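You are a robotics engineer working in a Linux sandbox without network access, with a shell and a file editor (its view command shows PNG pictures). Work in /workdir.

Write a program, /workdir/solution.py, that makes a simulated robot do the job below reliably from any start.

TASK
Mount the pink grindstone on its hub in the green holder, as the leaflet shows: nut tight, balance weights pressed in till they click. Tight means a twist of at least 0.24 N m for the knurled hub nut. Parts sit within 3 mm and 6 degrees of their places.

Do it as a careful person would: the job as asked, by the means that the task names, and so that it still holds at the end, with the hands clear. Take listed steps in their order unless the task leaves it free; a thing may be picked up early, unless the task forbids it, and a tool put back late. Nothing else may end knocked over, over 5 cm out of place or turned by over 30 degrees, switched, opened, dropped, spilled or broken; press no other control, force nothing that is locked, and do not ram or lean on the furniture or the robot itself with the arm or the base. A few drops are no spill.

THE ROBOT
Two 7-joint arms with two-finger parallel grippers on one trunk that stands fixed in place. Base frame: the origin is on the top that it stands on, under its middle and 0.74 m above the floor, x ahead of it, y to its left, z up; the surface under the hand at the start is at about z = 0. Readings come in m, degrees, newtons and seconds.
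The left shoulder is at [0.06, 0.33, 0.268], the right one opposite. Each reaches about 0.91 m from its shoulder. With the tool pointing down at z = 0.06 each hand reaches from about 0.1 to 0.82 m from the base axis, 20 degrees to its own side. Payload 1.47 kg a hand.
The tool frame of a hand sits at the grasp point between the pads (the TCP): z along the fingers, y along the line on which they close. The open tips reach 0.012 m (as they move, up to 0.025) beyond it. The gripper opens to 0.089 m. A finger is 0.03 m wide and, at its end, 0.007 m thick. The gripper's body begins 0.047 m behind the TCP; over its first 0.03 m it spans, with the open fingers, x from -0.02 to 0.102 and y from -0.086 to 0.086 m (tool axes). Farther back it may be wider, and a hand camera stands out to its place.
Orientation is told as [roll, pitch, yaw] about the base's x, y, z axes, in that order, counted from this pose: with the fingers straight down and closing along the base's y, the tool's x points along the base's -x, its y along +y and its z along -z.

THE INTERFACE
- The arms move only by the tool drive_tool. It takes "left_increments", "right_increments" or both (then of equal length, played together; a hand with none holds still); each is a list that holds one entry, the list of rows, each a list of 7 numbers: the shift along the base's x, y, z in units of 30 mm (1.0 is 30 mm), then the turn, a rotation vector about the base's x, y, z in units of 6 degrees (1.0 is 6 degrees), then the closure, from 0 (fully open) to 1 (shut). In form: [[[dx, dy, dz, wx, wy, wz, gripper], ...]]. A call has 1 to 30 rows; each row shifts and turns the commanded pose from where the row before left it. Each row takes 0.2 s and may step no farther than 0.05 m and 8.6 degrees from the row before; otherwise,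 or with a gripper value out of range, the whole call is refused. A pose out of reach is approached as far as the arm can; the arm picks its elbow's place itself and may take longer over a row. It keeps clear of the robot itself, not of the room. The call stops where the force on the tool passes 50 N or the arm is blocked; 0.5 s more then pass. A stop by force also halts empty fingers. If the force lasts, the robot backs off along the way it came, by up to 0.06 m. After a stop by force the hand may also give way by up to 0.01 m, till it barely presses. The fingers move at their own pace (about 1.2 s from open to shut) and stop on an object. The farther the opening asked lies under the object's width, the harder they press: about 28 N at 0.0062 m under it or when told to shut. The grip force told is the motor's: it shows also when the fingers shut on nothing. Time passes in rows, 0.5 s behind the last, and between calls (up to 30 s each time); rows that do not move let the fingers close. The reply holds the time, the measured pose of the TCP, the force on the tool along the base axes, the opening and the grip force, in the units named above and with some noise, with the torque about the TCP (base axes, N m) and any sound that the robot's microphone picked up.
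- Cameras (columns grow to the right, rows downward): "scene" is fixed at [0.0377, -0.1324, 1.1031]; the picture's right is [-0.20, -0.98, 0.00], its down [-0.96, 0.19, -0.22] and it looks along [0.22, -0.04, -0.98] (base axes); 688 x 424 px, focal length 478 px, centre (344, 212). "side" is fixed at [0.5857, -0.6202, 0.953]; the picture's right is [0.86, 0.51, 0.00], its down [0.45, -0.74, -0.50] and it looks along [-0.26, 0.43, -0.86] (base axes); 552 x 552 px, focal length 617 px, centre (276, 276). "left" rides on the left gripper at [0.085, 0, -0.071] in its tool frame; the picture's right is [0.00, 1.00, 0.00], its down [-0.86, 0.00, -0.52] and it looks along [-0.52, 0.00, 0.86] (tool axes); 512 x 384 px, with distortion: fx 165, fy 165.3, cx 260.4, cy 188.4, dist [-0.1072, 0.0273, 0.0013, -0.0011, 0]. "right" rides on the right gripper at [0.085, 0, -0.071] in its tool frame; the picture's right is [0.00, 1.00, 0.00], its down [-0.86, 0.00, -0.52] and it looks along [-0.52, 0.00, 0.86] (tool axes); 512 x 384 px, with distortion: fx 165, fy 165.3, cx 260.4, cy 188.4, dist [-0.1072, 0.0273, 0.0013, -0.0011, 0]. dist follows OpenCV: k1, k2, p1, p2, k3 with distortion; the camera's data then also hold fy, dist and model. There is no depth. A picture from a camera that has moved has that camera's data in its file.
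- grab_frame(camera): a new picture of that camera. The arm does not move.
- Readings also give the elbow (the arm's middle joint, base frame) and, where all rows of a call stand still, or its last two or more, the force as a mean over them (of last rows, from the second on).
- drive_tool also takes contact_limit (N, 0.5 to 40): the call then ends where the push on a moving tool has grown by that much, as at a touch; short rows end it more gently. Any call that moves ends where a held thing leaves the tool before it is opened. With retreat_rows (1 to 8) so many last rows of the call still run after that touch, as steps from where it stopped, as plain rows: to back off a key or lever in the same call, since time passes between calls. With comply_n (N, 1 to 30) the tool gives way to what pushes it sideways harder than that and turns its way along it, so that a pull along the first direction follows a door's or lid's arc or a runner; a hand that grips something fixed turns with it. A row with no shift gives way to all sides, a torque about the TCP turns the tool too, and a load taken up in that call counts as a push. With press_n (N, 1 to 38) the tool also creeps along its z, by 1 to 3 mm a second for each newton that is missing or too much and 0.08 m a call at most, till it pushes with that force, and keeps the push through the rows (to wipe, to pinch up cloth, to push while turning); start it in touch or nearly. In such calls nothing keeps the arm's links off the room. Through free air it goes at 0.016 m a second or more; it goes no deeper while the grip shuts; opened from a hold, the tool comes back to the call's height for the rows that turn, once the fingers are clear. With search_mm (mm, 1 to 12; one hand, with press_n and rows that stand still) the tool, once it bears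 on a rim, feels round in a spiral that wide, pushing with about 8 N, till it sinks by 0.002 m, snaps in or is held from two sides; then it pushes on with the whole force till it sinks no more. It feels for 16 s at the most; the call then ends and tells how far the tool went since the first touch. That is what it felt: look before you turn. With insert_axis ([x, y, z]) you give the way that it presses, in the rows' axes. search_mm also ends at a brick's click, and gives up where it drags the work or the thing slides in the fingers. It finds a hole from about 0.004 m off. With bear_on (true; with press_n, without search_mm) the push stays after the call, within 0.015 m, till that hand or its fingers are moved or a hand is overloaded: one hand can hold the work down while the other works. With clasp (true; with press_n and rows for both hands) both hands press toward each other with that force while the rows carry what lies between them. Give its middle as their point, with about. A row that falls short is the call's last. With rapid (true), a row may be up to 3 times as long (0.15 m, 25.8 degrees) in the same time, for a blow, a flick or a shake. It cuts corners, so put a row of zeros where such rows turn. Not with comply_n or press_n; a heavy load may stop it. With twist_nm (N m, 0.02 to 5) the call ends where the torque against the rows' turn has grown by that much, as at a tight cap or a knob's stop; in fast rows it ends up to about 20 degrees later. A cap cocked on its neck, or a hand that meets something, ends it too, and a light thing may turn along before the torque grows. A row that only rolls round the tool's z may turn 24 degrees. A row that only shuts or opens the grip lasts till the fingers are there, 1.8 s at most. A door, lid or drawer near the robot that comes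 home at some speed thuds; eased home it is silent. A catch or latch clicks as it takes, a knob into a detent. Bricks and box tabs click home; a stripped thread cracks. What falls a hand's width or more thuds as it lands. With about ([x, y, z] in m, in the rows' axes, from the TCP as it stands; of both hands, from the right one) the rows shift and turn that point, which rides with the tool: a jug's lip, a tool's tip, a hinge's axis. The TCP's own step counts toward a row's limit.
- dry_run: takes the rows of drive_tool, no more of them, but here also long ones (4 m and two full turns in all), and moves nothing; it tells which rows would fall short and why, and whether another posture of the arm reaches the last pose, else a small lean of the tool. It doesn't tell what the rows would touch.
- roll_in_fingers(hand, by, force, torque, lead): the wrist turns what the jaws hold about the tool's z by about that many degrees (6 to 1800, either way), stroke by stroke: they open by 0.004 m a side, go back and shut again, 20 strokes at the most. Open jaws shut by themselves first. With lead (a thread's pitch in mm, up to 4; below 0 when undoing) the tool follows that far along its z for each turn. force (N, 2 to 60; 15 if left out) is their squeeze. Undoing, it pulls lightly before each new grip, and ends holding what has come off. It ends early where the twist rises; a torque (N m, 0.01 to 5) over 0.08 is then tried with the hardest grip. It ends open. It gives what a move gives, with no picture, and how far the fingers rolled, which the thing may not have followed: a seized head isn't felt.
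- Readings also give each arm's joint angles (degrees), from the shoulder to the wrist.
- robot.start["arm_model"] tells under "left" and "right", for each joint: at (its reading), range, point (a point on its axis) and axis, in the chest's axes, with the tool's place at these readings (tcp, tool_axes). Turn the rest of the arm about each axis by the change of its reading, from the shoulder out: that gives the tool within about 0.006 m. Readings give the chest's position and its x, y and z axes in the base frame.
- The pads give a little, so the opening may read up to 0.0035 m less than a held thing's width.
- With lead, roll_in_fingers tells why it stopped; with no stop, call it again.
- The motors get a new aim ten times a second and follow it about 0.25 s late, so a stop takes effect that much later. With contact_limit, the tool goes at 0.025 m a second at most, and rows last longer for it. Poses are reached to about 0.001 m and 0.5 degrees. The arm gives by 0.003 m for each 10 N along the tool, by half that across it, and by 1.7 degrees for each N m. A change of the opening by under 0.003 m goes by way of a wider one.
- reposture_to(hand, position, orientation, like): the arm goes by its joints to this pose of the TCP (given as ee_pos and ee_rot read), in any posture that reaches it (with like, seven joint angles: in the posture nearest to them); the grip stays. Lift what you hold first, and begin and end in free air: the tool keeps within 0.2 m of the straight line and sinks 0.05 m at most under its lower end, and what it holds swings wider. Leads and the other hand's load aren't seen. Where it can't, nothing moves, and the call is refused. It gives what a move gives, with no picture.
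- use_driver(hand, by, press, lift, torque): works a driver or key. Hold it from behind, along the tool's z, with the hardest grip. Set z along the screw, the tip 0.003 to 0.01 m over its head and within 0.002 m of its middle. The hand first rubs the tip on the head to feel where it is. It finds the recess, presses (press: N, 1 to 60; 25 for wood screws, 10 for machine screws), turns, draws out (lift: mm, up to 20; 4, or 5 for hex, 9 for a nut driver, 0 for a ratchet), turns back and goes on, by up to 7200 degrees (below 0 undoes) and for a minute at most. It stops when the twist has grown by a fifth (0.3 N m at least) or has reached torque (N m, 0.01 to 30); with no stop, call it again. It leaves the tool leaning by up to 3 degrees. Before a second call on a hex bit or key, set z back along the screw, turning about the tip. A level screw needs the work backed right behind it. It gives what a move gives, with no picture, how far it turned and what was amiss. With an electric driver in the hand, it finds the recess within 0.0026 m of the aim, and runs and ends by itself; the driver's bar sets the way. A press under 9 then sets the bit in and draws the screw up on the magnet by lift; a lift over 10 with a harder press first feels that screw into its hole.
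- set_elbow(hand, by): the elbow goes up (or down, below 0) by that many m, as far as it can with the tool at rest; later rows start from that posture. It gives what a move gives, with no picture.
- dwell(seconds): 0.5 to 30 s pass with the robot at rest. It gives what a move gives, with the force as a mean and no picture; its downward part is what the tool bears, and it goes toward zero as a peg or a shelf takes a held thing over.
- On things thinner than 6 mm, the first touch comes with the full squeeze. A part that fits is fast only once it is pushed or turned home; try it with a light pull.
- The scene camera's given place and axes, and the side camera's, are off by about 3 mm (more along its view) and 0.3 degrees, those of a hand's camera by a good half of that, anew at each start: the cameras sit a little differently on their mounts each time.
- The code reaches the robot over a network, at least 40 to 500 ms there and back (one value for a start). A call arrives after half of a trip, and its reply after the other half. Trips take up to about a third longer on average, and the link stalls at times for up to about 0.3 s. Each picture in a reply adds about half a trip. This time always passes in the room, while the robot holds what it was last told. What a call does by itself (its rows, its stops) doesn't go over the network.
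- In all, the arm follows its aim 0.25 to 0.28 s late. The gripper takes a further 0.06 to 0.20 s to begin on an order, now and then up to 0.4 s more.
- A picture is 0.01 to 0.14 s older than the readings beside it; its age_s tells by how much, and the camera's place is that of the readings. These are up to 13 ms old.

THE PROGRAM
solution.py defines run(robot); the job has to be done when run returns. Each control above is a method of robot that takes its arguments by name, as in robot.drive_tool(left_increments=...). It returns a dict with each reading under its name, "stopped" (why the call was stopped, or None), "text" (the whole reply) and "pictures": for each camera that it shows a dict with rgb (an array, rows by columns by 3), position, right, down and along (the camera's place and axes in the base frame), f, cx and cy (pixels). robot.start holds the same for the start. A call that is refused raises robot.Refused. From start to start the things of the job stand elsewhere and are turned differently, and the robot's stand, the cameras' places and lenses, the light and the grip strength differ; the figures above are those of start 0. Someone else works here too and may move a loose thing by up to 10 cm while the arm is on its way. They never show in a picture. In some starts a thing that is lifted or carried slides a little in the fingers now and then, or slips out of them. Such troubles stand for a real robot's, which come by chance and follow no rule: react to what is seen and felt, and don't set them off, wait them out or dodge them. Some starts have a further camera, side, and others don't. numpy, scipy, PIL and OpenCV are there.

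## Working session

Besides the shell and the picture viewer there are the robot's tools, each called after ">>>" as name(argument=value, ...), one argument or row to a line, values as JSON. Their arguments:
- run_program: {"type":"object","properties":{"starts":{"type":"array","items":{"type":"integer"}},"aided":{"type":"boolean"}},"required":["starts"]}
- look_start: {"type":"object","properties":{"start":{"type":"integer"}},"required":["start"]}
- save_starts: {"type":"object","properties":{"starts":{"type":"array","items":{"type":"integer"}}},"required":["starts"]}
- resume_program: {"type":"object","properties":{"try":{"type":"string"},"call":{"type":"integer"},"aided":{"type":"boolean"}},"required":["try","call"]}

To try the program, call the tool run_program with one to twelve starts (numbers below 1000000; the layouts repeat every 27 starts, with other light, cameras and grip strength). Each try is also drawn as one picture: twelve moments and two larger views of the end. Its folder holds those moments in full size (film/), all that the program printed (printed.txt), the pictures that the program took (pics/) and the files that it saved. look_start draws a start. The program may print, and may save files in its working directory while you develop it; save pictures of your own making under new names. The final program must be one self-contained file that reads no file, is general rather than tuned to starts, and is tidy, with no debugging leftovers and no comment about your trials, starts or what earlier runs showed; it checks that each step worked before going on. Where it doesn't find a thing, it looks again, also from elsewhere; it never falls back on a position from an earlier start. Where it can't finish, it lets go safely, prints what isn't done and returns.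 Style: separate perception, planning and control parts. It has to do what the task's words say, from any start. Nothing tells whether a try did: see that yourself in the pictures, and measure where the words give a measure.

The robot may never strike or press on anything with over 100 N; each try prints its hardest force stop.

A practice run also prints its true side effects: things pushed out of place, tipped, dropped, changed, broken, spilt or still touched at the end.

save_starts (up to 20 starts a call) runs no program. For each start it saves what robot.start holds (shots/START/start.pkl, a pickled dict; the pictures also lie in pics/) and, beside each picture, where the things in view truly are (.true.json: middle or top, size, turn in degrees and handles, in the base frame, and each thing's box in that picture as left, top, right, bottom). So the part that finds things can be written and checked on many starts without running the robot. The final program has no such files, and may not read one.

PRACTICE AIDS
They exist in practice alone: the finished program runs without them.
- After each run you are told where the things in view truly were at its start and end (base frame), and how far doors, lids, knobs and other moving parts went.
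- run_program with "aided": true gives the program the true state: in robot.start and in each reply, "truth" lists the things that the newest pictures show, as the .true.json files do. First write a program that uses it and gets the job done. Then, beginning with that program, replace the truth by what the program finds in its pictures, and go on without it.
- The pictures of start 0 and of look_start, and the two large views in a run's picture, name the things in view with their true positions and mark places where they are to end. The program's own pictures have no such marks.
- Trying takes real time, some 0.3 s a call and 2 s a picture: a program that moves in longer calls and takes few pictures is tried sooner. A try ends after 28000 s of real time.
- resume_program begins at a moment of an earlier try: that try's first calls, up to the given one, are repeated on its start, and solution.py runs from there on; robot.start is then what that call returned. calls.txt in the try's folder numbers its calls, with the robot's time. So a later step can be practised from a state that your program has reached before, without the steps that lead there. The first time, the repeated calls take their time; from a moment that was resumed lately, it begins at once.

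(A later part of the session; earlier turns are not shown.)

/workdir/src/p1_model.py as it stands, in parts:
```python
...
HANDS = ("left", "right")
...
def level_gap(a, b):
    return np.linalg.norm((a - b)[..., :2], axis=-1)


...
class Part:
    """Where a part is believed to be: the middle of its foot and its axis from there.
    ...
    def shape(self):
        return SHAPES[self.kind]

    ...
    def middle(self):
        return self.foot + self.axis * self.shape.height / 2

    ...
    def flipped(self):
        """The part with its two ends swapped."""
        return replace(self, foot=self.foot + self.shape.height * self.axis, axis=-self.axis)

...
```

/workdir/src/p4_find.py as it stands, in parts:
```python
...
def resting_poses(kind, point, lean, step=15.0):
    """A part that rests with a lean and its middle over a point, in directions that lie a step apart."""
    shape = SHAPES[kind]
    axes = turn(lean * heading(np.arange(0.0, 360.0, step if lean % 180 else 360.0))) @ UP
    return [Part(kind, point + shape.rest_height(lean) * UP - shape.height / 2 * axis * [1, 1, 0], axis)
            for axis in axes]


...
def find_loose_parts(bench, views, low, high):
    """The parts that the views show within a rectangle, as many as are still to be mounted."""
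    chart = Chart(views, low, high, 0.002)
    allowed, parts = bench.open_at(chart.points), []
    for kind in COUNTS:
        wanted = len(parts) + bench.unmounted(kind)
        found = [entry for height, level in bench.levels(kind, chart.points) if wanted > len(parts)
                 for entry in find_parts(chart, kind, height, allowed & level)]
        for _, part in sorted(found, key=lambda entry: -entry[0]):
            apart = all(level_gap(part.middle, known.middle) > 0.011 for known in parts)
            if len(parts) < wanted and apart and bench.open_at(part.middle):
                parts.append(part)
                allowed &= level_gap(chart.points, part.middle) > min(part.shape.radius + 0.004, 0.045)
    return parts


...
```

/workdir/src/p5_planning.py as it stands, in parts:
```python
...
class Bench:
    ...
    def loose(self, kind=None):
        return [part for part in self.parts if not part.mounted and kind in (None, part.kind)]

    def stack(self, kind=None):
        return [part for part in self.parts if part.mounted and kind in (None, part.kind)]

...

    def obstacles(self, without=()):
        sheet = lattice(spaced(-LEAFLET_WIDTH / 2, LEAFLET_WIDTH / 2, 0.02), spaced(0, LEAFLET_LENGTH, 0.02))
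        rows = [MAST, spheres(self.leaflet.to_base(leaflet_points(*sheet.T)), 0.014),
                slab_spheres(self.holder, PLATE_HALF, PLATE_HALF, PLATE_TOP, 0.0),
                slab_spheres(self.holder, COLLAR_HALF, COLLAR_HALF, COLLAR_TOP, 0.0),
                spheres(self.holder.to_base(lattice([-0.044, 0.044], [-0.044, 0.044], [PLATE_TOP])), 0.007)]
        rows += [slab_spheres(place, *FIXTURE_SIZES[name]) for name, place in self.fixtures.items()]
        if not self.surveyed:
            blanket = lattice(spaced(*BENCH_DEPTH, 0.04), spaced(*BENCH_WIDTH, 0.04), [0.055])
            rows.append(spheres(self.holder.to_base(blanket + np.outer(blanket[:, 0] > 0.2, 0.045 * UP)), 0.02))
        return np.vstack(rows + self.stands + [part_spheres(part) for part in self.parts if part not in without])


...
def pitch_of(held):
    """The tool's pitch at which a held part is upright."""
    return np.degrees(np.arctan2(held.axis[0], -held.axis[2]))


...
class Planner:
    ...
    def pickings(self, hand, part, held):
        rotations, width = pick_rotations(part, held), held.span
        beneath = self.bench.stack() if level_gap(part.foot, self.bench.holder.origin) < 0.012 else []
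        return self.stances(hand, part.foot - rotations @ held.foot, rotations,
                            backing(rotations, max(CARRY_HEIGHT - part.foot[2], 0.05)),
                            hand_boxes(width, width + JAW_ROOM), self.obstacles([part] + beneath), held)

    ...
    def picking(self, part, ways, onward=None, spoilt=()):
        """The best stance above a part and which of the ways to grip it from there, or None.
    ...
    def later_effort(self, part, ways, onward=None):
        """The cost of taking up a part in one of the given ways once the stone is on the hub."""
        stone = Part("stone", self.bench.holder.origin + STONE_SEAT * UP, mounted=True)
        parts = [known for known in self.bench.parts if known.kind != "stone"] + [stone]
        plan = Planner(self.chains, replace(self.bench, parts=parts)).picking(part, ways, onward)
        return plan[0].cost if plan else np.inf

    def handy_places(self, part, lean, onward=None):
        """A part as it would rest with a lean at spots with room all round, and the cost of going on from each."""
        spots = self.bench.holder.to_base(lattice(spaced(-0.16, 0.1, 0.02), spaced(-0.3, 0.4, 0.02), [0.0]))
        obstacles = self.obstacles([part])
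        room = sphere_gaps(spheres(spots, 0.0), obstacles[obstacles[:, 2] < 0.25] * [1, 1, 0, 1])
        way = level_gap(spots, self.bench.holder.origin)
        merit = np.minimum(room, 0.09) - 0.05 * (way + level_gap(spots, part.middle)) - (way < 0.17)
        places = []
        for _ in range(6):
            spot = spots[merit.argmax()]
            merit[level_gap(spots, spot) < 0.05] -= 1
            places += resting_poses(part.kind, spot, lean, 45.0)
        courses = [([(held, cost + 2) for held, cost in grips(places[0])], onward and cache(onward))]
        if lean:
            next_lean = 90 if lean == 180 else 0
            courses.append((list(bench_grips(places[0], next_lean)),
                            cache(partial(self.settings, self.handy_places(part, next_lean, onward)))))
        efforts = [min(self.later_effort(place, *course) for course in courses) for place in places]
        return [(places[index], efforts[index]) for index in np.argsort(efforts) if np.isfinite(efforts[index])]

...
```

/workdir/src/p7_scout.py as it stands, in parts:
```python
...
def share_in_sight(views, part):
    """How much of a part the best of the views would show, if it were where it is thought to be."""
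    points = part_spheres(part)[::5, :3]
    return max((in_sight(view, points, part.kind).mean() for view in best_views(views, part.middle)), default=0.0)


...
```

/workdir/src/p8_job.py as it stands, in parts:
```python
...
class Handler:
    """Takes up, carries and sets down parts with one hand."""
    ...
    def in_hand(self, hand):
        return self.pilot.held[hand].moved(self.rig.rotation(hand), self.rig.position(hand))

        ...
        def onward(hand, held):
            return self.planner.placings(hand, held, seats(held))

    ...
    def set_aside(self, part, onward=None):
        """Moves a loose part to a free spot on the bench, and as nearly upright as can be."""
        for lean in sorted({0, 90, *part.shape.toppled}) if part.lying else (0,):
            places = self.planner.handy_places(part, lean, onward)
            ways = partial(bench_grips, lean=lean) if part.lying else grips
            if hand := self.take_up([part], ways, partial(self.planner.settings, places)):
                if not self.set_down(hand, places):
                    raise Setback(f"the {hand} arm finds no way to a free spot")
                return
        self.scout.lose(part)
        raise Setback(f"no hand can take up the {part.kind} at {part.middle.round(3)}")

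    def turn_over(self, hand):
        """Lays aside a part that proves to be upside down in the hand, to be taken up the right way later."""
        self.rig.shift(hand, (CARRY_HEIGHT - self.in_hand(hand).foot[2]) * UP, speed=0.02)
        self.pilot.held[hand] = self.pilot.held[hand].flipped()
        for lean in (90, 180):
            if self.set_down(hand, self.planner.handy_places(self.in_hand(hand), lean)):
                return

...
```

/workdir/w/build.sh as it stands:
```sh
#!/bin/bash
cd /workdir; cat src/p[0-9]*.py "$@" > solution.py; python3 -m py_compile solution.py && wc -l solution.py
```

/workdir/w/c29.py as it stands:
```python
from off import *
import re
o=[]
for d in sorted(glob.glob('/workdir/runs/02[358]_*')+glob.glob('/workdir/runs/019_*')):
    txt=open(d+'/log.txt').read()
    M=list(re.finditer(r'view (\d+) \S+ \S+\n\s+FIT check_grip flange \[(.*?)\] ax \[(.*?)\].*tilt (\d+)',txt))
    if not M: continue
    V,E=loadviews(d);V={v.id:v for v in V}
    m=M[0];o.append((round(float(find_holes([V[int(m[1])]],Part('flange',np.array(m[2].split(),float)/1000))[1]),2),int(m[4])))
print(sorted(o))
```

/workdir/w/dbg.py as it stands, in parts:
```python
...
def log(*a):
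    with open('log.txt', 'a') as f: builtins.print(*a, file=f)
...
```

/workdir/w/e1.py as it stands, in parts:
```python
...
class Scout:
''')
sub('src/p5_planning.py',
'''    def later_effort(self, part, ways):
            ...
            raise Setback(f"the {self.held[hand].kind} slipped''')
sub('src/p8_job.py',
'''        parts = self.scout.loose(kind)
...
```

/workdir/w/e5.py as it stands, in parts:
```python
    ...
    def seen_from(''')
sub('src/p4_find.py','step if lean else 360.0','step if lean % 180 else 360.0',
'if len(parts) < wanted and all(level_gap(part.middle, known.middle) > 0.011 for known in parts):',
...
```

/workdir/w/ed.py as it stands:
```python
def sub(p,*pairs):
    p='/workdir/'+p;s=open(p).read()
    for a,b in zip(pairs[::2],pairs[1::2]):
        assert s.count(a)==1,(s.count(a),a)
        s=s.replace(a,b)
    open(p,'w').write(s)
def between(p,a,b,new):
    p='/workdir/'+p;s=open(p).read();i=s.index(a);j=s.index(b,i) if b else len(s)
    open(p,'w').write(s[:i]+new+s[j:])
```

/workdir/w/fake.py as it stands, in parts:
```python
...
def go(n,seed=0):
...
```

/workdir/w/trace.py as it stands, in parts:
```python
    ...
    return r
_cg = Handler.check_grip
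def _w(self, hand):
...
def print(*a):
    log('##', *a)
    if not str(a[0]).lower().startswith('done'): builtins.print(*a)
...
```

```bash
cd /workdir/w; cat > e2.py <<'EOF'
from ed import *
sub('src/p4_find.py','> 0.011 for known in parts)','> 0.011 for known in parts + bench.stack(kind))')
s=open('trace.py').read()
if '_conf' not in s:
    s=s.replace("_cg = Handler.check_grip","""_conf = Scout.confirm
def _w(part, views):
    log('   SHARE', part.kind, '%.2f' % share_in_sight(views, part)); return _conf(part, views)
Scout.confirm = staticmethod(_w)
_cg = Handler.check_grip""")
    open('trace.py','w').write(s)
EOF
python3 e2.py; cd ..; w/build.sh w/dbg.py w/trace.py; cat w/fake.py; cd w; sed -i 's/m=M\[0\]/m=M[min(1,len(M)-1)]/' c29.py; OMP_NUM_THREADS=1 python3 c29.py
```

```text
2488 solution.py
"""kinematic stand-in with perception replaced by the truth"""
from off import *
import traceback,copy
class Refused(Exception): pass
class Fake:
    Refused=Refused
    def __init__(s,n):
        s.start=S=pickle.load(open(f'/workdir/shots/{n}/start.pkl','rb'));s.ch={h:Chain(S,h) for h in HANDS}
        s.q={h:np.array(S[h+'_joint angles']) for h in HANDS};s.p={h:np.array(S[h+'_ee_pos']) for h in HANDS};s.R={h:rpy(S[h+'_ee_rot']) for h in HANDS};s.w=dict.fromkeys(HANDS,FULL_OPENING);s.n=0;s.notes=[];s.floor=dict.fromkeys(HANDS,0)
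    def reply(s,stopped=None,text=''):
        s.n+=1;r=dict(stopped=stopped,text=text,time_s=s.n)
        for h in HANDS:
            near=level_gap(s.p['left'],s.p['right'])<0.2 and s.R['left'][2,2]>-0.9
            r.update({h+'_ee_pos':s.p[h].copy(),h+'_ee_rot':Rotation.from_matrix(s.R[h]@TOOL_DOWN).as_euler('xyz',degrees=True),h+'_gripper_width':s.w[h],h+'_gripper_force':20.,h+'_contact_force':-7*s.R[h][:,2],h+'_moment':np.array([0,0,0.3]),h+'_joint angles':s.q[h]})
        return r
    def play(s,h,rows):
        p,R,q=s.p[h],s.R[h],s.q[h];ok=True
        for i,r in enumerate(np.array(rows)):
            assert np.linalg.norm(r[:3])*0.03<=0.05 and np.linalg.norm(r[3:6])*6<=8.6 and 0<=r[6]<=1,r
            p=p+r[:3]*0.03;R=turn(r[3:6]*6)@R
            if i%6==5 or i==len(rows)-1: j,st=s.ch[h].solve(p[None],R[None],q[None]);q=j[0];ok&=bool(np.isfinite(st[0]))
        return p,R,q,ok
    def drive_tool(s,**a):
        for h in HANDS:
            if h+'_increments' in a:
                rows=a[h+'_increments'][0];assert len(rows)<=30
                s.p[h],s.R[h],s.q[h],ok=s.play(h,rows)
                if not ok: s.notes.append('IK:'+'/'.join(f.name for f in traceback.extract_stack()[-7:-3]))
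                s.w[h]=max(FULL_OPENING*(1-rows[-1][6]),s.floor[h] if s.w[h]>=s.floor[h] else 0)
        return s.reply(text='heard: snap')
    def dry_run(s,**a):
        ok=all(s.play(k.split('_')[0],v[0])[3] for k,v in a.items())
        if not ok: s.notes.append('DRY')
        return s.reply(text='every row is in reach' if ok else 'no')
    def dwell(s,seconds): return s.reply()
    def roll_in_fingers(s,hand,**a): s.w[hand]=0.04;return s.reply('the twist at the wrist rose to the torque asked for')
    def grab_frame(s,camera): return dict(text='',pictures=s.start['pictures'])
    def reposture_to(s,hand,position,orientation,like):
        qs=sweep([s.q[hand],np.array(like)]);o=other(hand)
        P=Planner(s.ch,None);g=sphere_gaps(P.arm_spheres(hand,qs),P.arm_spheres(o,s.q[o])).min()
        if g<0.01: s.notes.append(f'ARMS{g:.3f}')
        s.p[hand]=np.array(position);s.R[hand]=rpy(orientation);s.q[hand]=np.array(like);return s.reply()
def go(n,seed=0):
    rng=np.random.default_rng(seed*100+n);G=run.__globals__;tb=truebench(n);F=Fake(n);ev=F.notes
    tb.surveyed=True
    for k in COUNTS:
        while len(tb.loose(k))<COUNTS[k]: tb.parts.append(Planner(F.ch,tb).handy_places(Part(k,tb.holder.origin),0)[0][0])
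    if seed:
        for p in rng.permutation([p for p in tb.parts if p.kind not in STAND_HEIGHTS])[:3]:
            for _ in range(50):
                q=p.moved(np.eye(3),rng.uniform(0.03,0.1)*heading(rng.uniform(0,360)))
                if p.shape.toppled and rng.random()<0.6: q=resting_poses(p.kind,q.foot*[1,1,0],rng.choice(p.shape.toppled))[rng.integers(24)]
                o=Planner(F.ch,tb).obstacles([p]);o=o[o[:,2]-o[:,3]<0.06]*[1,1,0,1]
                if sphere_gaps(part_spheres(q)*[1,1,0,1],o).min()>0.02 and tb.open_at(q.foot[None])[0]: p.foot,p.axis=q.foot,q.axis;break
    G.update(find_holder=lambda v:tb.holder,find_leaflet=lambda v,h:tb.leaflet,calibrate=lambda v,h:(h,{}),find_fixtures=lambda b,v:tb.fixtures,
      find_loose_parts=lambda b,v,l,h:[] if b.parts else tb.parts,fit_part=lambda v,g,*a:(g[0],0.8),fit_resting=lambda v,g,*a:(g[0],0.8 if v else 0))
    a0=rng.uniform(0,120);G['fit_held']=lambda v,p,c:(p,0.8);G['find_holes']=lambda v,f:(f.foot+0.012*UP+HOLE_CIRCLE*heading(a0+np.array([0,120,240.])),0.5)
    out=[];G['print']=lambda *a:None if str(a[0]).lower().startswith(('done','snap')) else out.append(str(a))
    def grasp(self,part,st,held):
        F.floor[st.hand]=held.span;ev.append(f"{part.kind[:2]}{round(part.lean) or ''}:{st.hand[0]}{yp(st.rotation)[1]}c{st.cost:.0f}");return _g(self,part,st,held)
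    def take(self,st,c): ev.append(f'st:{c.touch*1000:.0f}');return _t(self,st,c)
    def reach(self,goal,other_stays=False):
        r=_r(self,goal,other_stays)
        if not r: ev.append('x'+traceback.extract_stack()[-2].name[:3].replace('<ge',traceback.extract_stack()[-4].name[:6]))
        return r
    def rise(self,hand,seat):
        r=_ri(self,hand,seat)
        return r if self.pilot.held[hand].kind!='nut' or (seed and not any('slid over' in o for o in out)) else max(r,0)
    Handler.rise=rise
    StoneBearer.squeeze=lambda s,n:True;tb.surveyed=True
    Handler.grasp=grasp;StoneBearer.take=take;Pilot.reach=reach
    t0=time.time()
    try: run(F)
    except Exception: out.append('File'+' '.join(traceback.format_exc()[-150:].split()))
    del G['print'];print(n,seed,F.n,f'{time.time()-t0:.0f}s',*ev,*[o[:700 if 'File' in o else 110] for o in out if 'first had' not in o],flush=True)
_ri=Handler.rise
_g,_t,_r=Handler.grasp,StoneBearer.take,Pilot.reach
if __name__=='__main__':
    seed=int(sys.argv[1]);L=list(map(int,sys.argv[2:])) or list(LAY)
    import multiprocessing as mp
    with mp.get_context('fork').Pool(2) as P: P.starmap(go,[(n,seed) for n in L],1)
[(0.03, 180), (0.15, 0), (0.15, 0), (0.22, 0), (0.23, 0), (0.24, 0), (0.24, 0), (0.24, 0), (0.26, 0), (0.27, 0), (0.27, 0), (0.27, 0), (0.28, 0), (0.29, 0), (0.3, 0), (0.3, 0), (0.3, 0), (0.31, 0), (0.32, 1), (0.32, 1), (0.33, 0), (0.34, 1), (0.36, 0), (0.4, 0), (0.43, 0), (0.46, 0), (0.49, 0), (0.51, 1), (0.54, 0), (0.57, 0)]
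```

```bash
cd /workdir/w; OMP_NUM_THREADS=1 timeout 560 python3 fake.py 5 0 3 6 11 17 22
```

```text
0 5 309 76s hu:l0c0 bl:l0c1 st:-9 bl:r0c1 fl:l0c0 nu:r0c0 nu180:l60c4 nu90:l45c0 we90:r45c2 we:l0c0 we:l-15c1 ('Setback: the nut slid over the thread.',)
3 5 324 79s hu:l-15c1 bl:r0c1 st:7 bl:l0c1 fl:l0c0 nu90:r-30c5 nu:r0c0 nu180:r60c4 nu90:r45c0 we:l0c0 we:r0c0 we:l0c0 ('Setback: the nut slid over the thread.',)
6 5 333 61s hu:l0c0 bl:r0c1 st:-9 bl:r0c1 fl:l0c0 nu90:l-15c3 nu90:r45c1 nu90:l45c0 we:l0c0 we:r0c0 we90:l-15c3 we90:r45c1 ('Setback: the nut slid over the thread.',)
11 5 355 108s hu:r0c0 bl:l0c1 st:-9 bl:r0c1 fl:l0c0 nu90:r-30c7 nu:r0c0 nu180:r60c5 nu90:l45c1 xtak xtak we:r0c0 xtak xtak we:r0c0 xtak xtak we90:r-30c6 we90:r45c1 ('Setback: the nut slid over the thread.',)
17 5 307 98s hu:l0c0 bl:r0c1 st:-9 bl:r0c1 fl:r-30c2 nu:l15c2 ARMS-0.008 xlook_f xlook_f xlook_f xlook_f xlook_f xlook_f xlook_f xlook_f xlook_f xlook_f ('Setback: the nut slid over the thread.',) ('Setback: no hand can take up the nut at [ 0.188 -0.205  0.009].',) ('Stopped: no loose nut is to be seen in a pose from which it can be mounted. Not done: nut on the stud, nut t
22 5 143 142s ('Setback: no hand can take up the hub at [0.041 0.146 0.021].',) ('Stopped: no loose hub is to be seen in a pose from which it can be mounted. Not done: hub into the holder, f
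```

```bash
cd /workdir/w; cat > c30.py <<'EOF'
from fake import *
import builtins
_h=Planner.handy_places
def hp(self,part,lean,onward=None):
    t=time.time();r=_h(self,part,lean,onward)
    builtins.print('HP',part.kind,round(part.lean),lean,bool(onward),len(r),[(p.middle[:2].round(2).tolist(),round(c,1)) for p,c in r[:4]],'%.1fs'%(time.time()-t));return r
Planner.handy_places=hp
_p=Handler.take_up
def tu(self,parts,ways,onward):
    r=_p(self,parts,ways,onward)
    if r is None:
        p=parts[0];builtins.print('TU none',p.kind,p.middle.round(3),round(p.lean),[(h[0],round(pitch_of(w)),len(self.planner.pickings(h,p,w)),len(onward(h,w))) for w,c in ways(p) for h in HANDS])
    return r
Handler.take_up=tu
go(int(sys.argv[1]),int(sys.argv[2]))
EOF
(OMP_NUM_THREADS=1 timeout 560 python3 c30.py 17 5 > c30a.txt &  OMP_NUM_THREADS=1 timeout 560 python3 c30.py 11 5 > c30b.txt; wait); cut -c1-420 c30a.txt c30b.txt
```

```text
HP nut 180 0 False 6 [([0.16, -0.09], np.float64(2.0)), ([0.29, -0.02], np.float64(2.0)), ([0.16, -0.03], np.float64(2.1)), ([0.16, -0.15], np.float64(2.2))] 0.8s
HP nut 180 90 False 19 [([0.1, -0.15], np.float64(2.2)), ([0.16, -0.03], np.float64(2.4)), ([0.16, -0.15], np.float64(2.6)), ([0.19, -0.2], np.float64(2.7))] 14.1s
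HP nut 180 0 False 6 [([0.16, -0.09], np.float64(2.0)), ([0.29, -0.02], np.float64(2.0)), ([0.16, -0.03], np.float64(2.1)), ([0.16, -0.15], np.float64(2.2))] 0.8s
HP nut 180 90 False 19 [([0.1, -0.15], np.float64(2.2)), ([0.16, -0.03], np.float64(2.4)), ([0.16, -0.15], np.float64(2.6)), ([0.19, -0.2], np.float64(2.7))] 15.0s
HP nut 180 180 False 2 [([0.19, -0.2], np.float64(9.0)), ([0.16, -0.09], np.float64(10.4))] 21.6s
TU none nut [ 0.188 -0.205  0.009] 180 [('l', 45, 0, 13), ('r', 45, 0, 20), ('l', -45, 0, 12), ('r', -45, 0, 22), ('l', 35, 0, 18), ('r', 35, 0, 19), ('l', -35, 0, 18), ('r', -35, 0, 21)]
HP nut 180 0 True 5 [([0.16, -0.09], np.float64(2.0)), ([0.29, -0.02], np.float64(2.0)), ([0.16, -0.03], np.float64(2.1)), ([0.16, -0.15], np.float64(2.2))] 1.9s
TU none nut [ 0.188 -0.205  0.009] 180 []
HP nut 180 0 True 5 [([0.16, -0.09], np.float64(2.0)), ([0.29, -0.02], np.float64(2.0)), ([0.16, -0.03], np.float64(2.1)), ([0.16, -0.15], np.float64(2.2))] 1.8s
HP nut 180 90 True 17 [([0.1, -0.15], np.float64(2.4)), ([0.16, -0.03], np.float64(2.5)), ([0.16, -0.09], np.float64(2.8)), ([0.16, -0.15], np.float64(2.8))] 15.0s
TU none nut [ 0.188 -0.205  0.009] 180 [('l', 150, 6, 0), ('r', 150, 8, 0), ('l', -120, 0, 1), ('r', -120, 0, 2)]
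17 5 307 91s hu:l0c0 bl:r0c1 st:-9 bl:r0c1 fl:r-30c2 nu:l15c2 ARMS-0.008 xlook_f xlook_f xlook_f xlook_f xlook_f xlook_f xlook_f xlook_f xlook_f xlook_f ('Setback: the nut slid over the thread.',) ('Setback: no hand can take up the nut at [ 0.188 -0.205  0.009].',) ('Stopped: no loose nut is to be seen in a pose from which it can be mounted. Not done: nut on the stud, nut t
TU none nut [ 0.618 -0.404  0.015] 90 [('l', 45, 0, 14), ('r', 45, 0, 18), ('l', -45, 0, 13), ('r', -45, 0, 21), ('l', 35, 0, 18), ('r', 35, 0, 19), ('l', -35, 0, 18), ('r', -35, 0, 21)]
HP nut 90 0 True 6 [([0.2, -0.1], np.float64(2.0)), ([0.14, -0.1], np.float64(2.0)), ([0.58, -0.37], np.float64(2.1)), ([0.38, -0.43], np.float64(2.1))] 1.5s
HP nut 180 0 False 6 [([0.2, -0.1], np.float64(2.0)), ([0.14, -0.1], np.float64(2.0)), ([0.07, -0.11], np.float64(2.1)), ([0.12, 0.13], np.float64(2.1))] 1.0s
HP nut 180 90 False 18 [([0.12, 0.13], np.float64(2.2)), ([0.07, -0.11], np.float64(2.2)), ([0.17, 0.15], np.float64(2.6)), ([0.14, -0.1], np.float64(2.7))] 14.7s
HP nut 180 0 False 6 [([0.2, -0.1], np.float64(2.0)), ([0.14, -0.1], np.float64(2.0)), ([0.07, -0.11], np.float64(2.1)), ([0.12, 0.13], np.float64(2.1))] 0.9s
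HP nut 180 90 False 18 [([0.12, 0.13], np.float64(2.2)), ([0.07, -0.11], np.float64(2.2)), ([0.17, 0.15], np.float64(2.6)), ([0.14, -0.1], np.float64(2.7))] 14.4s
HP nut 180 180 False 4 [([0.07, -0.11], np.float64(4.4)), ([0.17, 0.15], np.float64(4.6)), ([0.12, 0.13], np.float64(5.2)), ([0.14, -0.1], np.float64(7.8))] 21.3s
TU none nut [0.172 0.154 0.009] 180 [('l', 45, 0, 14), ('r', 45, 0, 18), ('l', -45, 0, 13), ('r', -45, 0, 21), ('l', 35, 0, 18), ('r', 35, 0, 19), ('l', -35, 0, 18), ('r', -35, 0, 21)]
HP nut 180 0 True 5 [([0.2, -0.1], np.float64(2.0)), ([0.14, -0.1], np.float64(2.0)), ([0.07, -0.11], np.float64(2.1)), ([0.12, 0.13], np.float64(2.1))] 1.9s
TU none nut [0.172 0.154 0.009] 180 []
HP nut 180 0 True 5 [([0.2, -0.1], np.float64(2.0)), ([0.14, -0.1], np.float64(2.0)), ([0.07, -0.11], np.float64(2.1)), ([0.12, 0.13], np.float64(2.1))] 1.9s
HP nut 180 90 True 14 [([0.07, -0.11], np.float64(2.3)), ([0.12, 0.13], np.float64(2.6)), ([0.14, -0.1], np.float64(2.8)), ([0.2, -0.1], np.float64(2.8))] 14.8s
TU none weight [ 0.113 -0.202  0.006] 90 [('l', 45, 0, 0), ('r', 45, 0, 1), ('l', -45, 0, 0), ('r', -45, 1, 1), ('l', 35, 0, 0), ('r', 35, 0, 1), ('l', -35, 0, 0), ('r', -35, 0, 1)]
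HP weight 90 0 True 6 [([0.19, -0.14], np.float64(2.0)), ([0.13, -0.11], np.float64(2.0)), ([0.19, -0.09], np.float64(2.0)), ([0.28, -0.33], np.float64(2.4))] 1.5s
TU none weight [ 0.113 -0.202  0.006] 90 [('l', -30, 0, 18), ('r', -30, 0, 25)]
HP weight 90 0 True 6 [([0.19, -0.14], np.float64(2.0)), ([0.13, -0.11], np.float64(2.0)), ([0.19, -0.09], np.float64(2.0)), ([0.28, -0.33], np.float64(2.4))] 1.5s
HP weight 90 90 True 11 [([0.28, -0.33], np.float64(3.1)), ([0.13, -0.11], np.float64(3.3)), ([0.13, -0.11], np.float64(3.5)), ([0.28, -0.33], np.float64(3.7))] 11.1s
11 5 355 103s hu:r0c0 bl:l0c1 st:-9 bl:r0c1 fl:l0c0 nu90:r-30c7 nu:r0c0 nu180:r60c5 nu90:l45c1 xtak xtak we:r0c0 xtak xtak we:r0c0 xtak xtak we90:r-30c6 we90:r45c1 ('Setback: the nut slid over the thread.',)
```

```bash
cd /workdir/w; cat > e3.py <<'EOF'
from ed import *
sub('src/p5_planning.py','0.05 * (way + level_gap(spots, part.middle)) - (way < 0.17)','0.1 * way - (way < 0.17)',
'''        for _ in range(6):
            spot = spots[merit.argmax()]
            merit[level_gap(spots, spot) < 0.05] -= 1
''','''        for _ in range(7):
            spot = spots[merit.argmax()]
            merit[level_gap(spots, spot) < 0.07] -= 1
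''')
EOF
python3 e3.py; cd ..; w/build.sh w/dbg.py w/trace.py; cd w; OMP_NUM_THREADS=1 timeout 575 python3 fake.py 5 17 11 1 2 4 5 7 8 | cut -c1-330
```

```text
2488 solution.py
17 5 305 100s hu:l0c0 bl:r0c1 st:-9 bl:r0c1 fl:r-30c2 nu:l15c2 xlook_f xlook_f xlook_f xlook_f xlook_f xlook_f xlook_f xlook_f xlook_f xlook_f ('Setback: the nut slid over the thread.',) ('Setback: no hand can take up the nut at [ 0.089 -0.134  0.009].',) ('Stopped: no loose nut is to be seen in a pose from which it can be mount
11 5 349 118s hu:r0c0 bl:l0c1 st:-9 bl:r0c1 fl:l0c0 nu90:r-30c7 nu:r0c0 nu180:r60c5 nu90:l45c1 xtak xtak we:r0c0 xtak xtak we:r0c0 xtak xtak we90:l-30c6 we90:r45c0 ('Setback: the nut slid over the thread.',)
1 5 325 123s hu:l-15c1 bl:r0c1 we90:r15c3 st:-9 bl:r15c2 fl:r-15c0 nu:l0c0 nu180:r60c5 nu90:r45c1 we90:r45c0 we:l0c0 we:l0c1 ('Setback: the nut slid over the thread.',)
2 5 324 123s hu:l0c0 bl:r0c1 st:-9 ARMS0.009 bl:r0c1 fl:r15c0 nu:r-15c0 nu180:l60c4 nu90:l45c0 we:l0c0 we:l-15c1 we90:l15c3 we90:r45c1 ('Setback: the nut slid over the thread.',)
4 5 325 126s hu:l0c0 bl:r0c1 st:-9 bl:l0c1 fl:r-15c1 nu:r0c0 nu180:l60c4 nu90:r45c0 we:r0c0 we:l-28c2 we90:r-15c4 we90:r45c0 ('Setback: the nut slid over the thread.',)
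5 5 330 126s hu:l0c0 bl:r0c1 we90:r0c3 st:-9 bl:r0c1 fl:l-15c0 nu:l-15c0 nu180:l60c6 nu90:r45c2 we90:r45c1 we90:r45c1 we:l0c0 ('Setback: the nut slid over the thread.',)
7 5 347 114s hu:l0c0 bl:r0c1 nu90:r-30c3 we90:r0c2 st:-9 ARMS-0.003 bl:l0c1 fl:r0c0 nu:r0c0 nu180:r60c4 nu90:l45c1 we90:r45c0 we:l0c0 we:l0c0 ('Setback: the nut slid over the thread.',)
8 5 322 112s hu:l0c0 bl:r0c1 st:-9 bl:r0c1 fl:r-15c0 nu:l15c0 nu180:l60c4 nu90:l45c0 we:l0c0 we:l-15c1 we90:r30c5 we90:l45c0 ('Setback: the nut slid over the thread.',)
```

```bash
cd /workdir/w; OMP_NUM_THREADS=1 timeout 560 python3 c30.py 17 5 | sed 's/np.float64//g' | cut -c1-300
```

```text
HP nut 180 0 False 7 [([0.64, -0.32], (2.0)), ([0.16, -0.12], (2.0)), ([0.17, -0.05], (2.0)), ([0.29, -0.02], (2.0))] 1.4s
HP nut 180 90 False 25 [([0.64, -0.32], (2.2)), ([0.09, -0.13], (2.2)), ([0.17, -0.05], (2.4)), ([0.19, -0.2], (2.7))] 18.1s
HP nut 180 0 False 7 [([0.64, -0.32], (2.0)), ([0.16, -0.12], (2.0)), ([0.17, -0.05], (2.0)), ([0.29, -0.02], (2.0))] 1.3s
HP nut 180 90 False 25 [([0.64, -0.32], (2.2)), ([0.09, -0.13], (2.2)), ([0.17, -0.05], (2.4)), ([0.19, -0.2], (2.7))] 18.4s
HP nut 180 180 False 5 [([0.64, -0.32], (4.1)), ([0.09, -0.13], (5.1)), ([0.29, -0.33], (6.0)), ([0.19, -0.2], (7.8))] 26.3s
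TU none nut [ 0.089 -0.134  0.009] 180 [('l', 45, 0, 13), ('r', 45, 0, 20), ('l', -45, 0, 12), ('r', -45, 0, 22), ('l', 35, 0, 18), ('r', 35, 0, 19), ('l', -35, 0, 18), ('r', -35, 0, 21)]
HP nut 180 0 True 6 [([0.64, -0.32], (2.0)), ([0.16, -0.12], (2.0)), ([0.17, -0.05], (2.0)), ([0.29, -0.02], (2.0))] 2.3s
TU none nut [ 0.089 -0.134  0.009] 180 []
HP nut 180 0 True 6 [([0.64, -0.32], (2.0)), ([0.16, -0.12], (2.0)), ([0.17, -0.05], (2.0)), ([0.29, -0.02], (2.0))] 2.2s
HP nut 180 90 True 22 [([0.64, -0.32], (2.2)), ([0.17, -0.05], (2.5)), ([0.19, -0.2], (2.7)), ([0.16, -0.12], (2.8))] 18.4s
TU none nut [ 0.089 -0.134  0.009] 180 [('l', 150, 7, 0), ('r', 150, 9, 0), ('l', -120, 0, 2), ('r', -120, 0, 3)]
17 5 305 109s hu:l0c0 bl:r0c1 st:-9 bl:r0c1 fl:r-30c2 nu:l15c2 xlook_f xlook_f xlook_f xlook_f xlook_f xlook_f xlook_f xlook_f xlook_f xlook_f ('Setback: the nut slid over the thread.',) ('Setback: no hand can take up the nut at [ 0.089 -0.134  0.009].',) ('Stopped: no loose nut is to be seen in a p
```

```bash
cd /workdir/w; cat > e4.py <<'EOF'
from ed import *
sub('src/p5_planning.py',
'''    def obstacles(self, without=()):
        return np.vstack([self.bench.obstacles(without), self.columns])
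''','''    def supposing(self, gone, come=()):
        """A planner for the bench as it will be when some parts have gone from it and others have come."""
        parts = [part for part in self.bench.parts if part not in gone] + list(come)
        return Planner(self.chains, replace(self.bench, parts=parts))

    def obstacles(self, without=()):
        return np.vstack([self.bench.obstacles(without), self.columns])
''',
'''        parts = [known for known in self.bench.parts if known.kind != "stone"] + [stone]
        plan = Planner(self.chains, replace(self.bench, parts=parts)).picking(part, ways, onward)
''','''        plan = self.supposing(self.bench.loose("stone") + self.bench.stack("stone"), [stone]).picking(part, ways, onward)
''',
'def handy_places(self, part, lean, onward=None):','def handy_places(self, kind, lean, onward=None):',
'        obstacles = self.obstacles([part])\n        room = sphere_gaps','        obstacles = self.obstacles()\n        room = sphere_gaps',
'resting_poses(part.kind, spot, lean, 45.0)','resting_poses(kind, spot, lean, 45.0)',
'self.handy_places(part, next_lean, onward)','self.handy_places(kind, next_lean, onward)')
sub('src/p5_planning.py','''        plan = self.supposing(self.bench.loose("stone") + self.bench.stack("stone"), [stone]).picking(part, ways, onward)
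''','''        planner = self.supposing(self.bench.loose("stone") + self.bench.stack("stone"), [stone])
        plan = planner.picking(part, ways, onward)
''')
sub('src/p8_job.py','''        for lean in sorted({0, 90, *part.shape.toppled}) if part.lying else (0,):
            places = self.planner.handy_places(part, lean, onward)
''','''        planner = self.planner.supposing([part])
        for lean in sorted({0, 90, *part.shape.toppled}) if part.lying else (0,):
            places = planner.handy_places(part.kind, lean, onward)
''','partial(self.planner.settings, places)):','partial(planner.settings, places)):',
'''        self.pilot.held[hand] = self.pilot.held[hand].flipped()
''','''        self.pilot.held[hand] = held = self.pilot.held[hand].flipped()
''','self.planner.handy_places(self.in_hand(hand), lean)','self.planner.handy_places(held.kind, lean)')
sub('w/fake.py','handy_places(Part(k,tb.holder.origin),0)','handy_places(k,0)')
EOF
python3 e4.py; cd ..; w/build.sh w/dbg.py w/trace.py; cd w; OMP_NUM_THREADS=1 timeout 575 python3 fake.py 5 17 9 10 12 13 15 | cut -c1-330
```

```text
2494 solution.py
9 5 327 67s hu:l0c0 bl:r0c1 we90:l0c2 st:-9 bl:r0c1 fl:l0c0 nu90:r45c1 nu90:r45c1 we90:l45c1 we:l0c0 we90:r0c3 we90:r45c0 ('Setback: the nut slid over the thread.',)
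17 5 305 103s hu:l0c0 bl:r0c1 st:-9 bl:r0c1 fl:r-30c2 nu:l15c2 xlook_f xlook_f xlook_f xlook_f xlook_f xlook_f xlook_f xlook_f xlook_f xlook_f ('Setback: the nut slid over the thread.',) ('Setback: no hand can take up the nut at [ 0.089 -0.134  0.009].',) ('Stopped: no loose nut is to be seen in a pose from which it can be mount
12 5 285 35s hu:r-30c2 bl:l0c1 st:7 bl:l0c1 fl:l0c0 nu90:r45c1 nu90:r45c0 we:r0c0 we:l0c0 we:l0c0 ('Setback: the nut slid over the thread.',)
10 5 320 100s hu:r15c0 bl:r0c1 st:-9 bl:r0c1 fl:r0c0 nu:l0c0 nu180:l60c5 nu90:l45c1 we:l0c0 we:l0c0 we90:l-15c4 we90:r45c1 ARMS0.000 ('Setback: the nut slid over the thread.',)
15 5 326 58s hu:l0c0 bl:r0c1 nu90:l0c3 we:l0c3 st:-9 bl:r0c1 fl:l-15c0 nu90:l45c0 nu90:r45c1 we:l0c0 we:l0c0 we:l0c0 ('Setback: the nut slid over the thread.',)
13 5 330 99s hu:l-15c0 bl:r0c1 st:-9 bl:l0c1 fl:r15c0 nu:l0c0 nu180:l60c4 nu90:r45c0 we:l0c0 we:l28c3 we90:r0c4 we90:l55c2 ('Setback: the nut slid over the thread.',)
```

```bash
cd /workdir/w; sed -i "s/'HP',part.kind,round(part.lean),/'HP',part,/; s/in r\[:4\]/in r[:(30 if lean==90 else 6)]/; s/(p.middle\[:2\].round(2).tolist(),round(c,1))/(p.middle[:2].round(2).tolist(),round(azimuth(p.axis)),round(c,1))/" c30.py; OMP_NUM_THREADS=1 timeout 560 python3 c30.py 17 5 | sed 's/np.float64//g' | cut -c1-800 | tail -8
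```

```text
HP nut 180 False 5 [([0.64, -0.32], -90, (4.1)), ([0.09, -0.13], -90, (5.1)), ([0.29, -0.33], -90, (6.0)), ([0.19, -0.2], -90, (7.8)), ([0.16, -0.12], -90, (8.2))] 23.5s
TU none nut [ 0.089 -0.134  0.009] 180 [('l', 45, 0, 13), ('r', 45, 0, 20), ('l', -45, 0, 12), ('r', -45, 0, 22), ('l', 35, 0, 18), ('r', 35, 0, 19), ('l', -35, 0, 18), ('r', -35, 0, 21)]
HP nut 0 True 7 [([0.64, -0.32], 0, (2.0)), ([0.16, -0.12], 0, (2.0)), ([0.17, -0.05], 0, (2.0)), ([0.29, -0.02], 0, (2.0)), ([0.29, -0.33], 0, (2.4)), ([0.19, -0.2], 0, (2.4))] 1.3s
TU none nut [ 0.089 -0.134  0.009] 180 []
HP nut 0 True 7 [([0.64, -0.32], 0, (2.0)), ([0.16, -0.12], 0, (2.0)), ([0.17, -0.05], 0, (2.0)), ([0.29, -0.02], 0, (2.0)), ([0.29, -0.33], 0, (2.4)), ([0.19, -0.2], 0, (2.4))] 1.4s
HP nut 90 True 25 [([0.64, -0.32], -90, (2.2)), ([0.09, -0.13], 0, (2.3)), ([0.17, -0.05], 0, (2.5)), ([0.19, -0.2], 90, (2.7)), ([0.16, -0.12], 45, (2.8)), ([0.64, -0.32], 135, (2.9)), ([0.64, -0.32], 180, (2.9)), ([0.64, -0.32], -135, (3.0)), ([0.29, -0.33], -45, (3.1)), ([0.16, -0.12], 90, (3.1)), ([0.17, -0.05], 45, (3.1)), ([0.17, -0.05], 90, (3.1)), ([0.09, -0.13], 45, (3.1)), ([0.09, -0.13], 180, (3.3)), ([0.29, -0.02], 135, (3.3)), ([0.16, -0.12], 180, (3.3)), ([0.29, -0.33], -90, (3.4)), ([0.29, -0.33], 0, (3.6)), ([0.29, -0.02], 180, (3.7)), ([0.19, -0.2], 135, (3.9)), ([0.17, -0.05], -45, (4.4)), ([0.16, -0.12], -45, (4.4)), ([0.19, -0.2], -45, (6.2)), ([0.17, -0.05], -135, (7.7)), ([0.29, -0.02], -135, (8.8))] 16.9s
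TU none nut [ 0.089 -0.134  0.009] 180 [('l', 150, 7, 0), ('r', 150, 9, 0), ('l', -120, 0, 3), ('r', -120, 0, 3)]
17 5 305 98s hu:l0c0 bl:r0c1 st:-9 bl:r0c1 fl:r-30c2 nu:l15c2 xlook_f xlook_f xlook_f xlook_f xlook_f xlook_f xlook_f xlook_f xlook_f xlook_f ('Setback: the nut slid over the thread.',) ('Setback: no hand can take up the nut at [ 0.089 -0.134  0.009].',) ('Stopped: no loose nut is to be seen in a pose from which it can be mounted. Not done: nut on the stud, nut t
```

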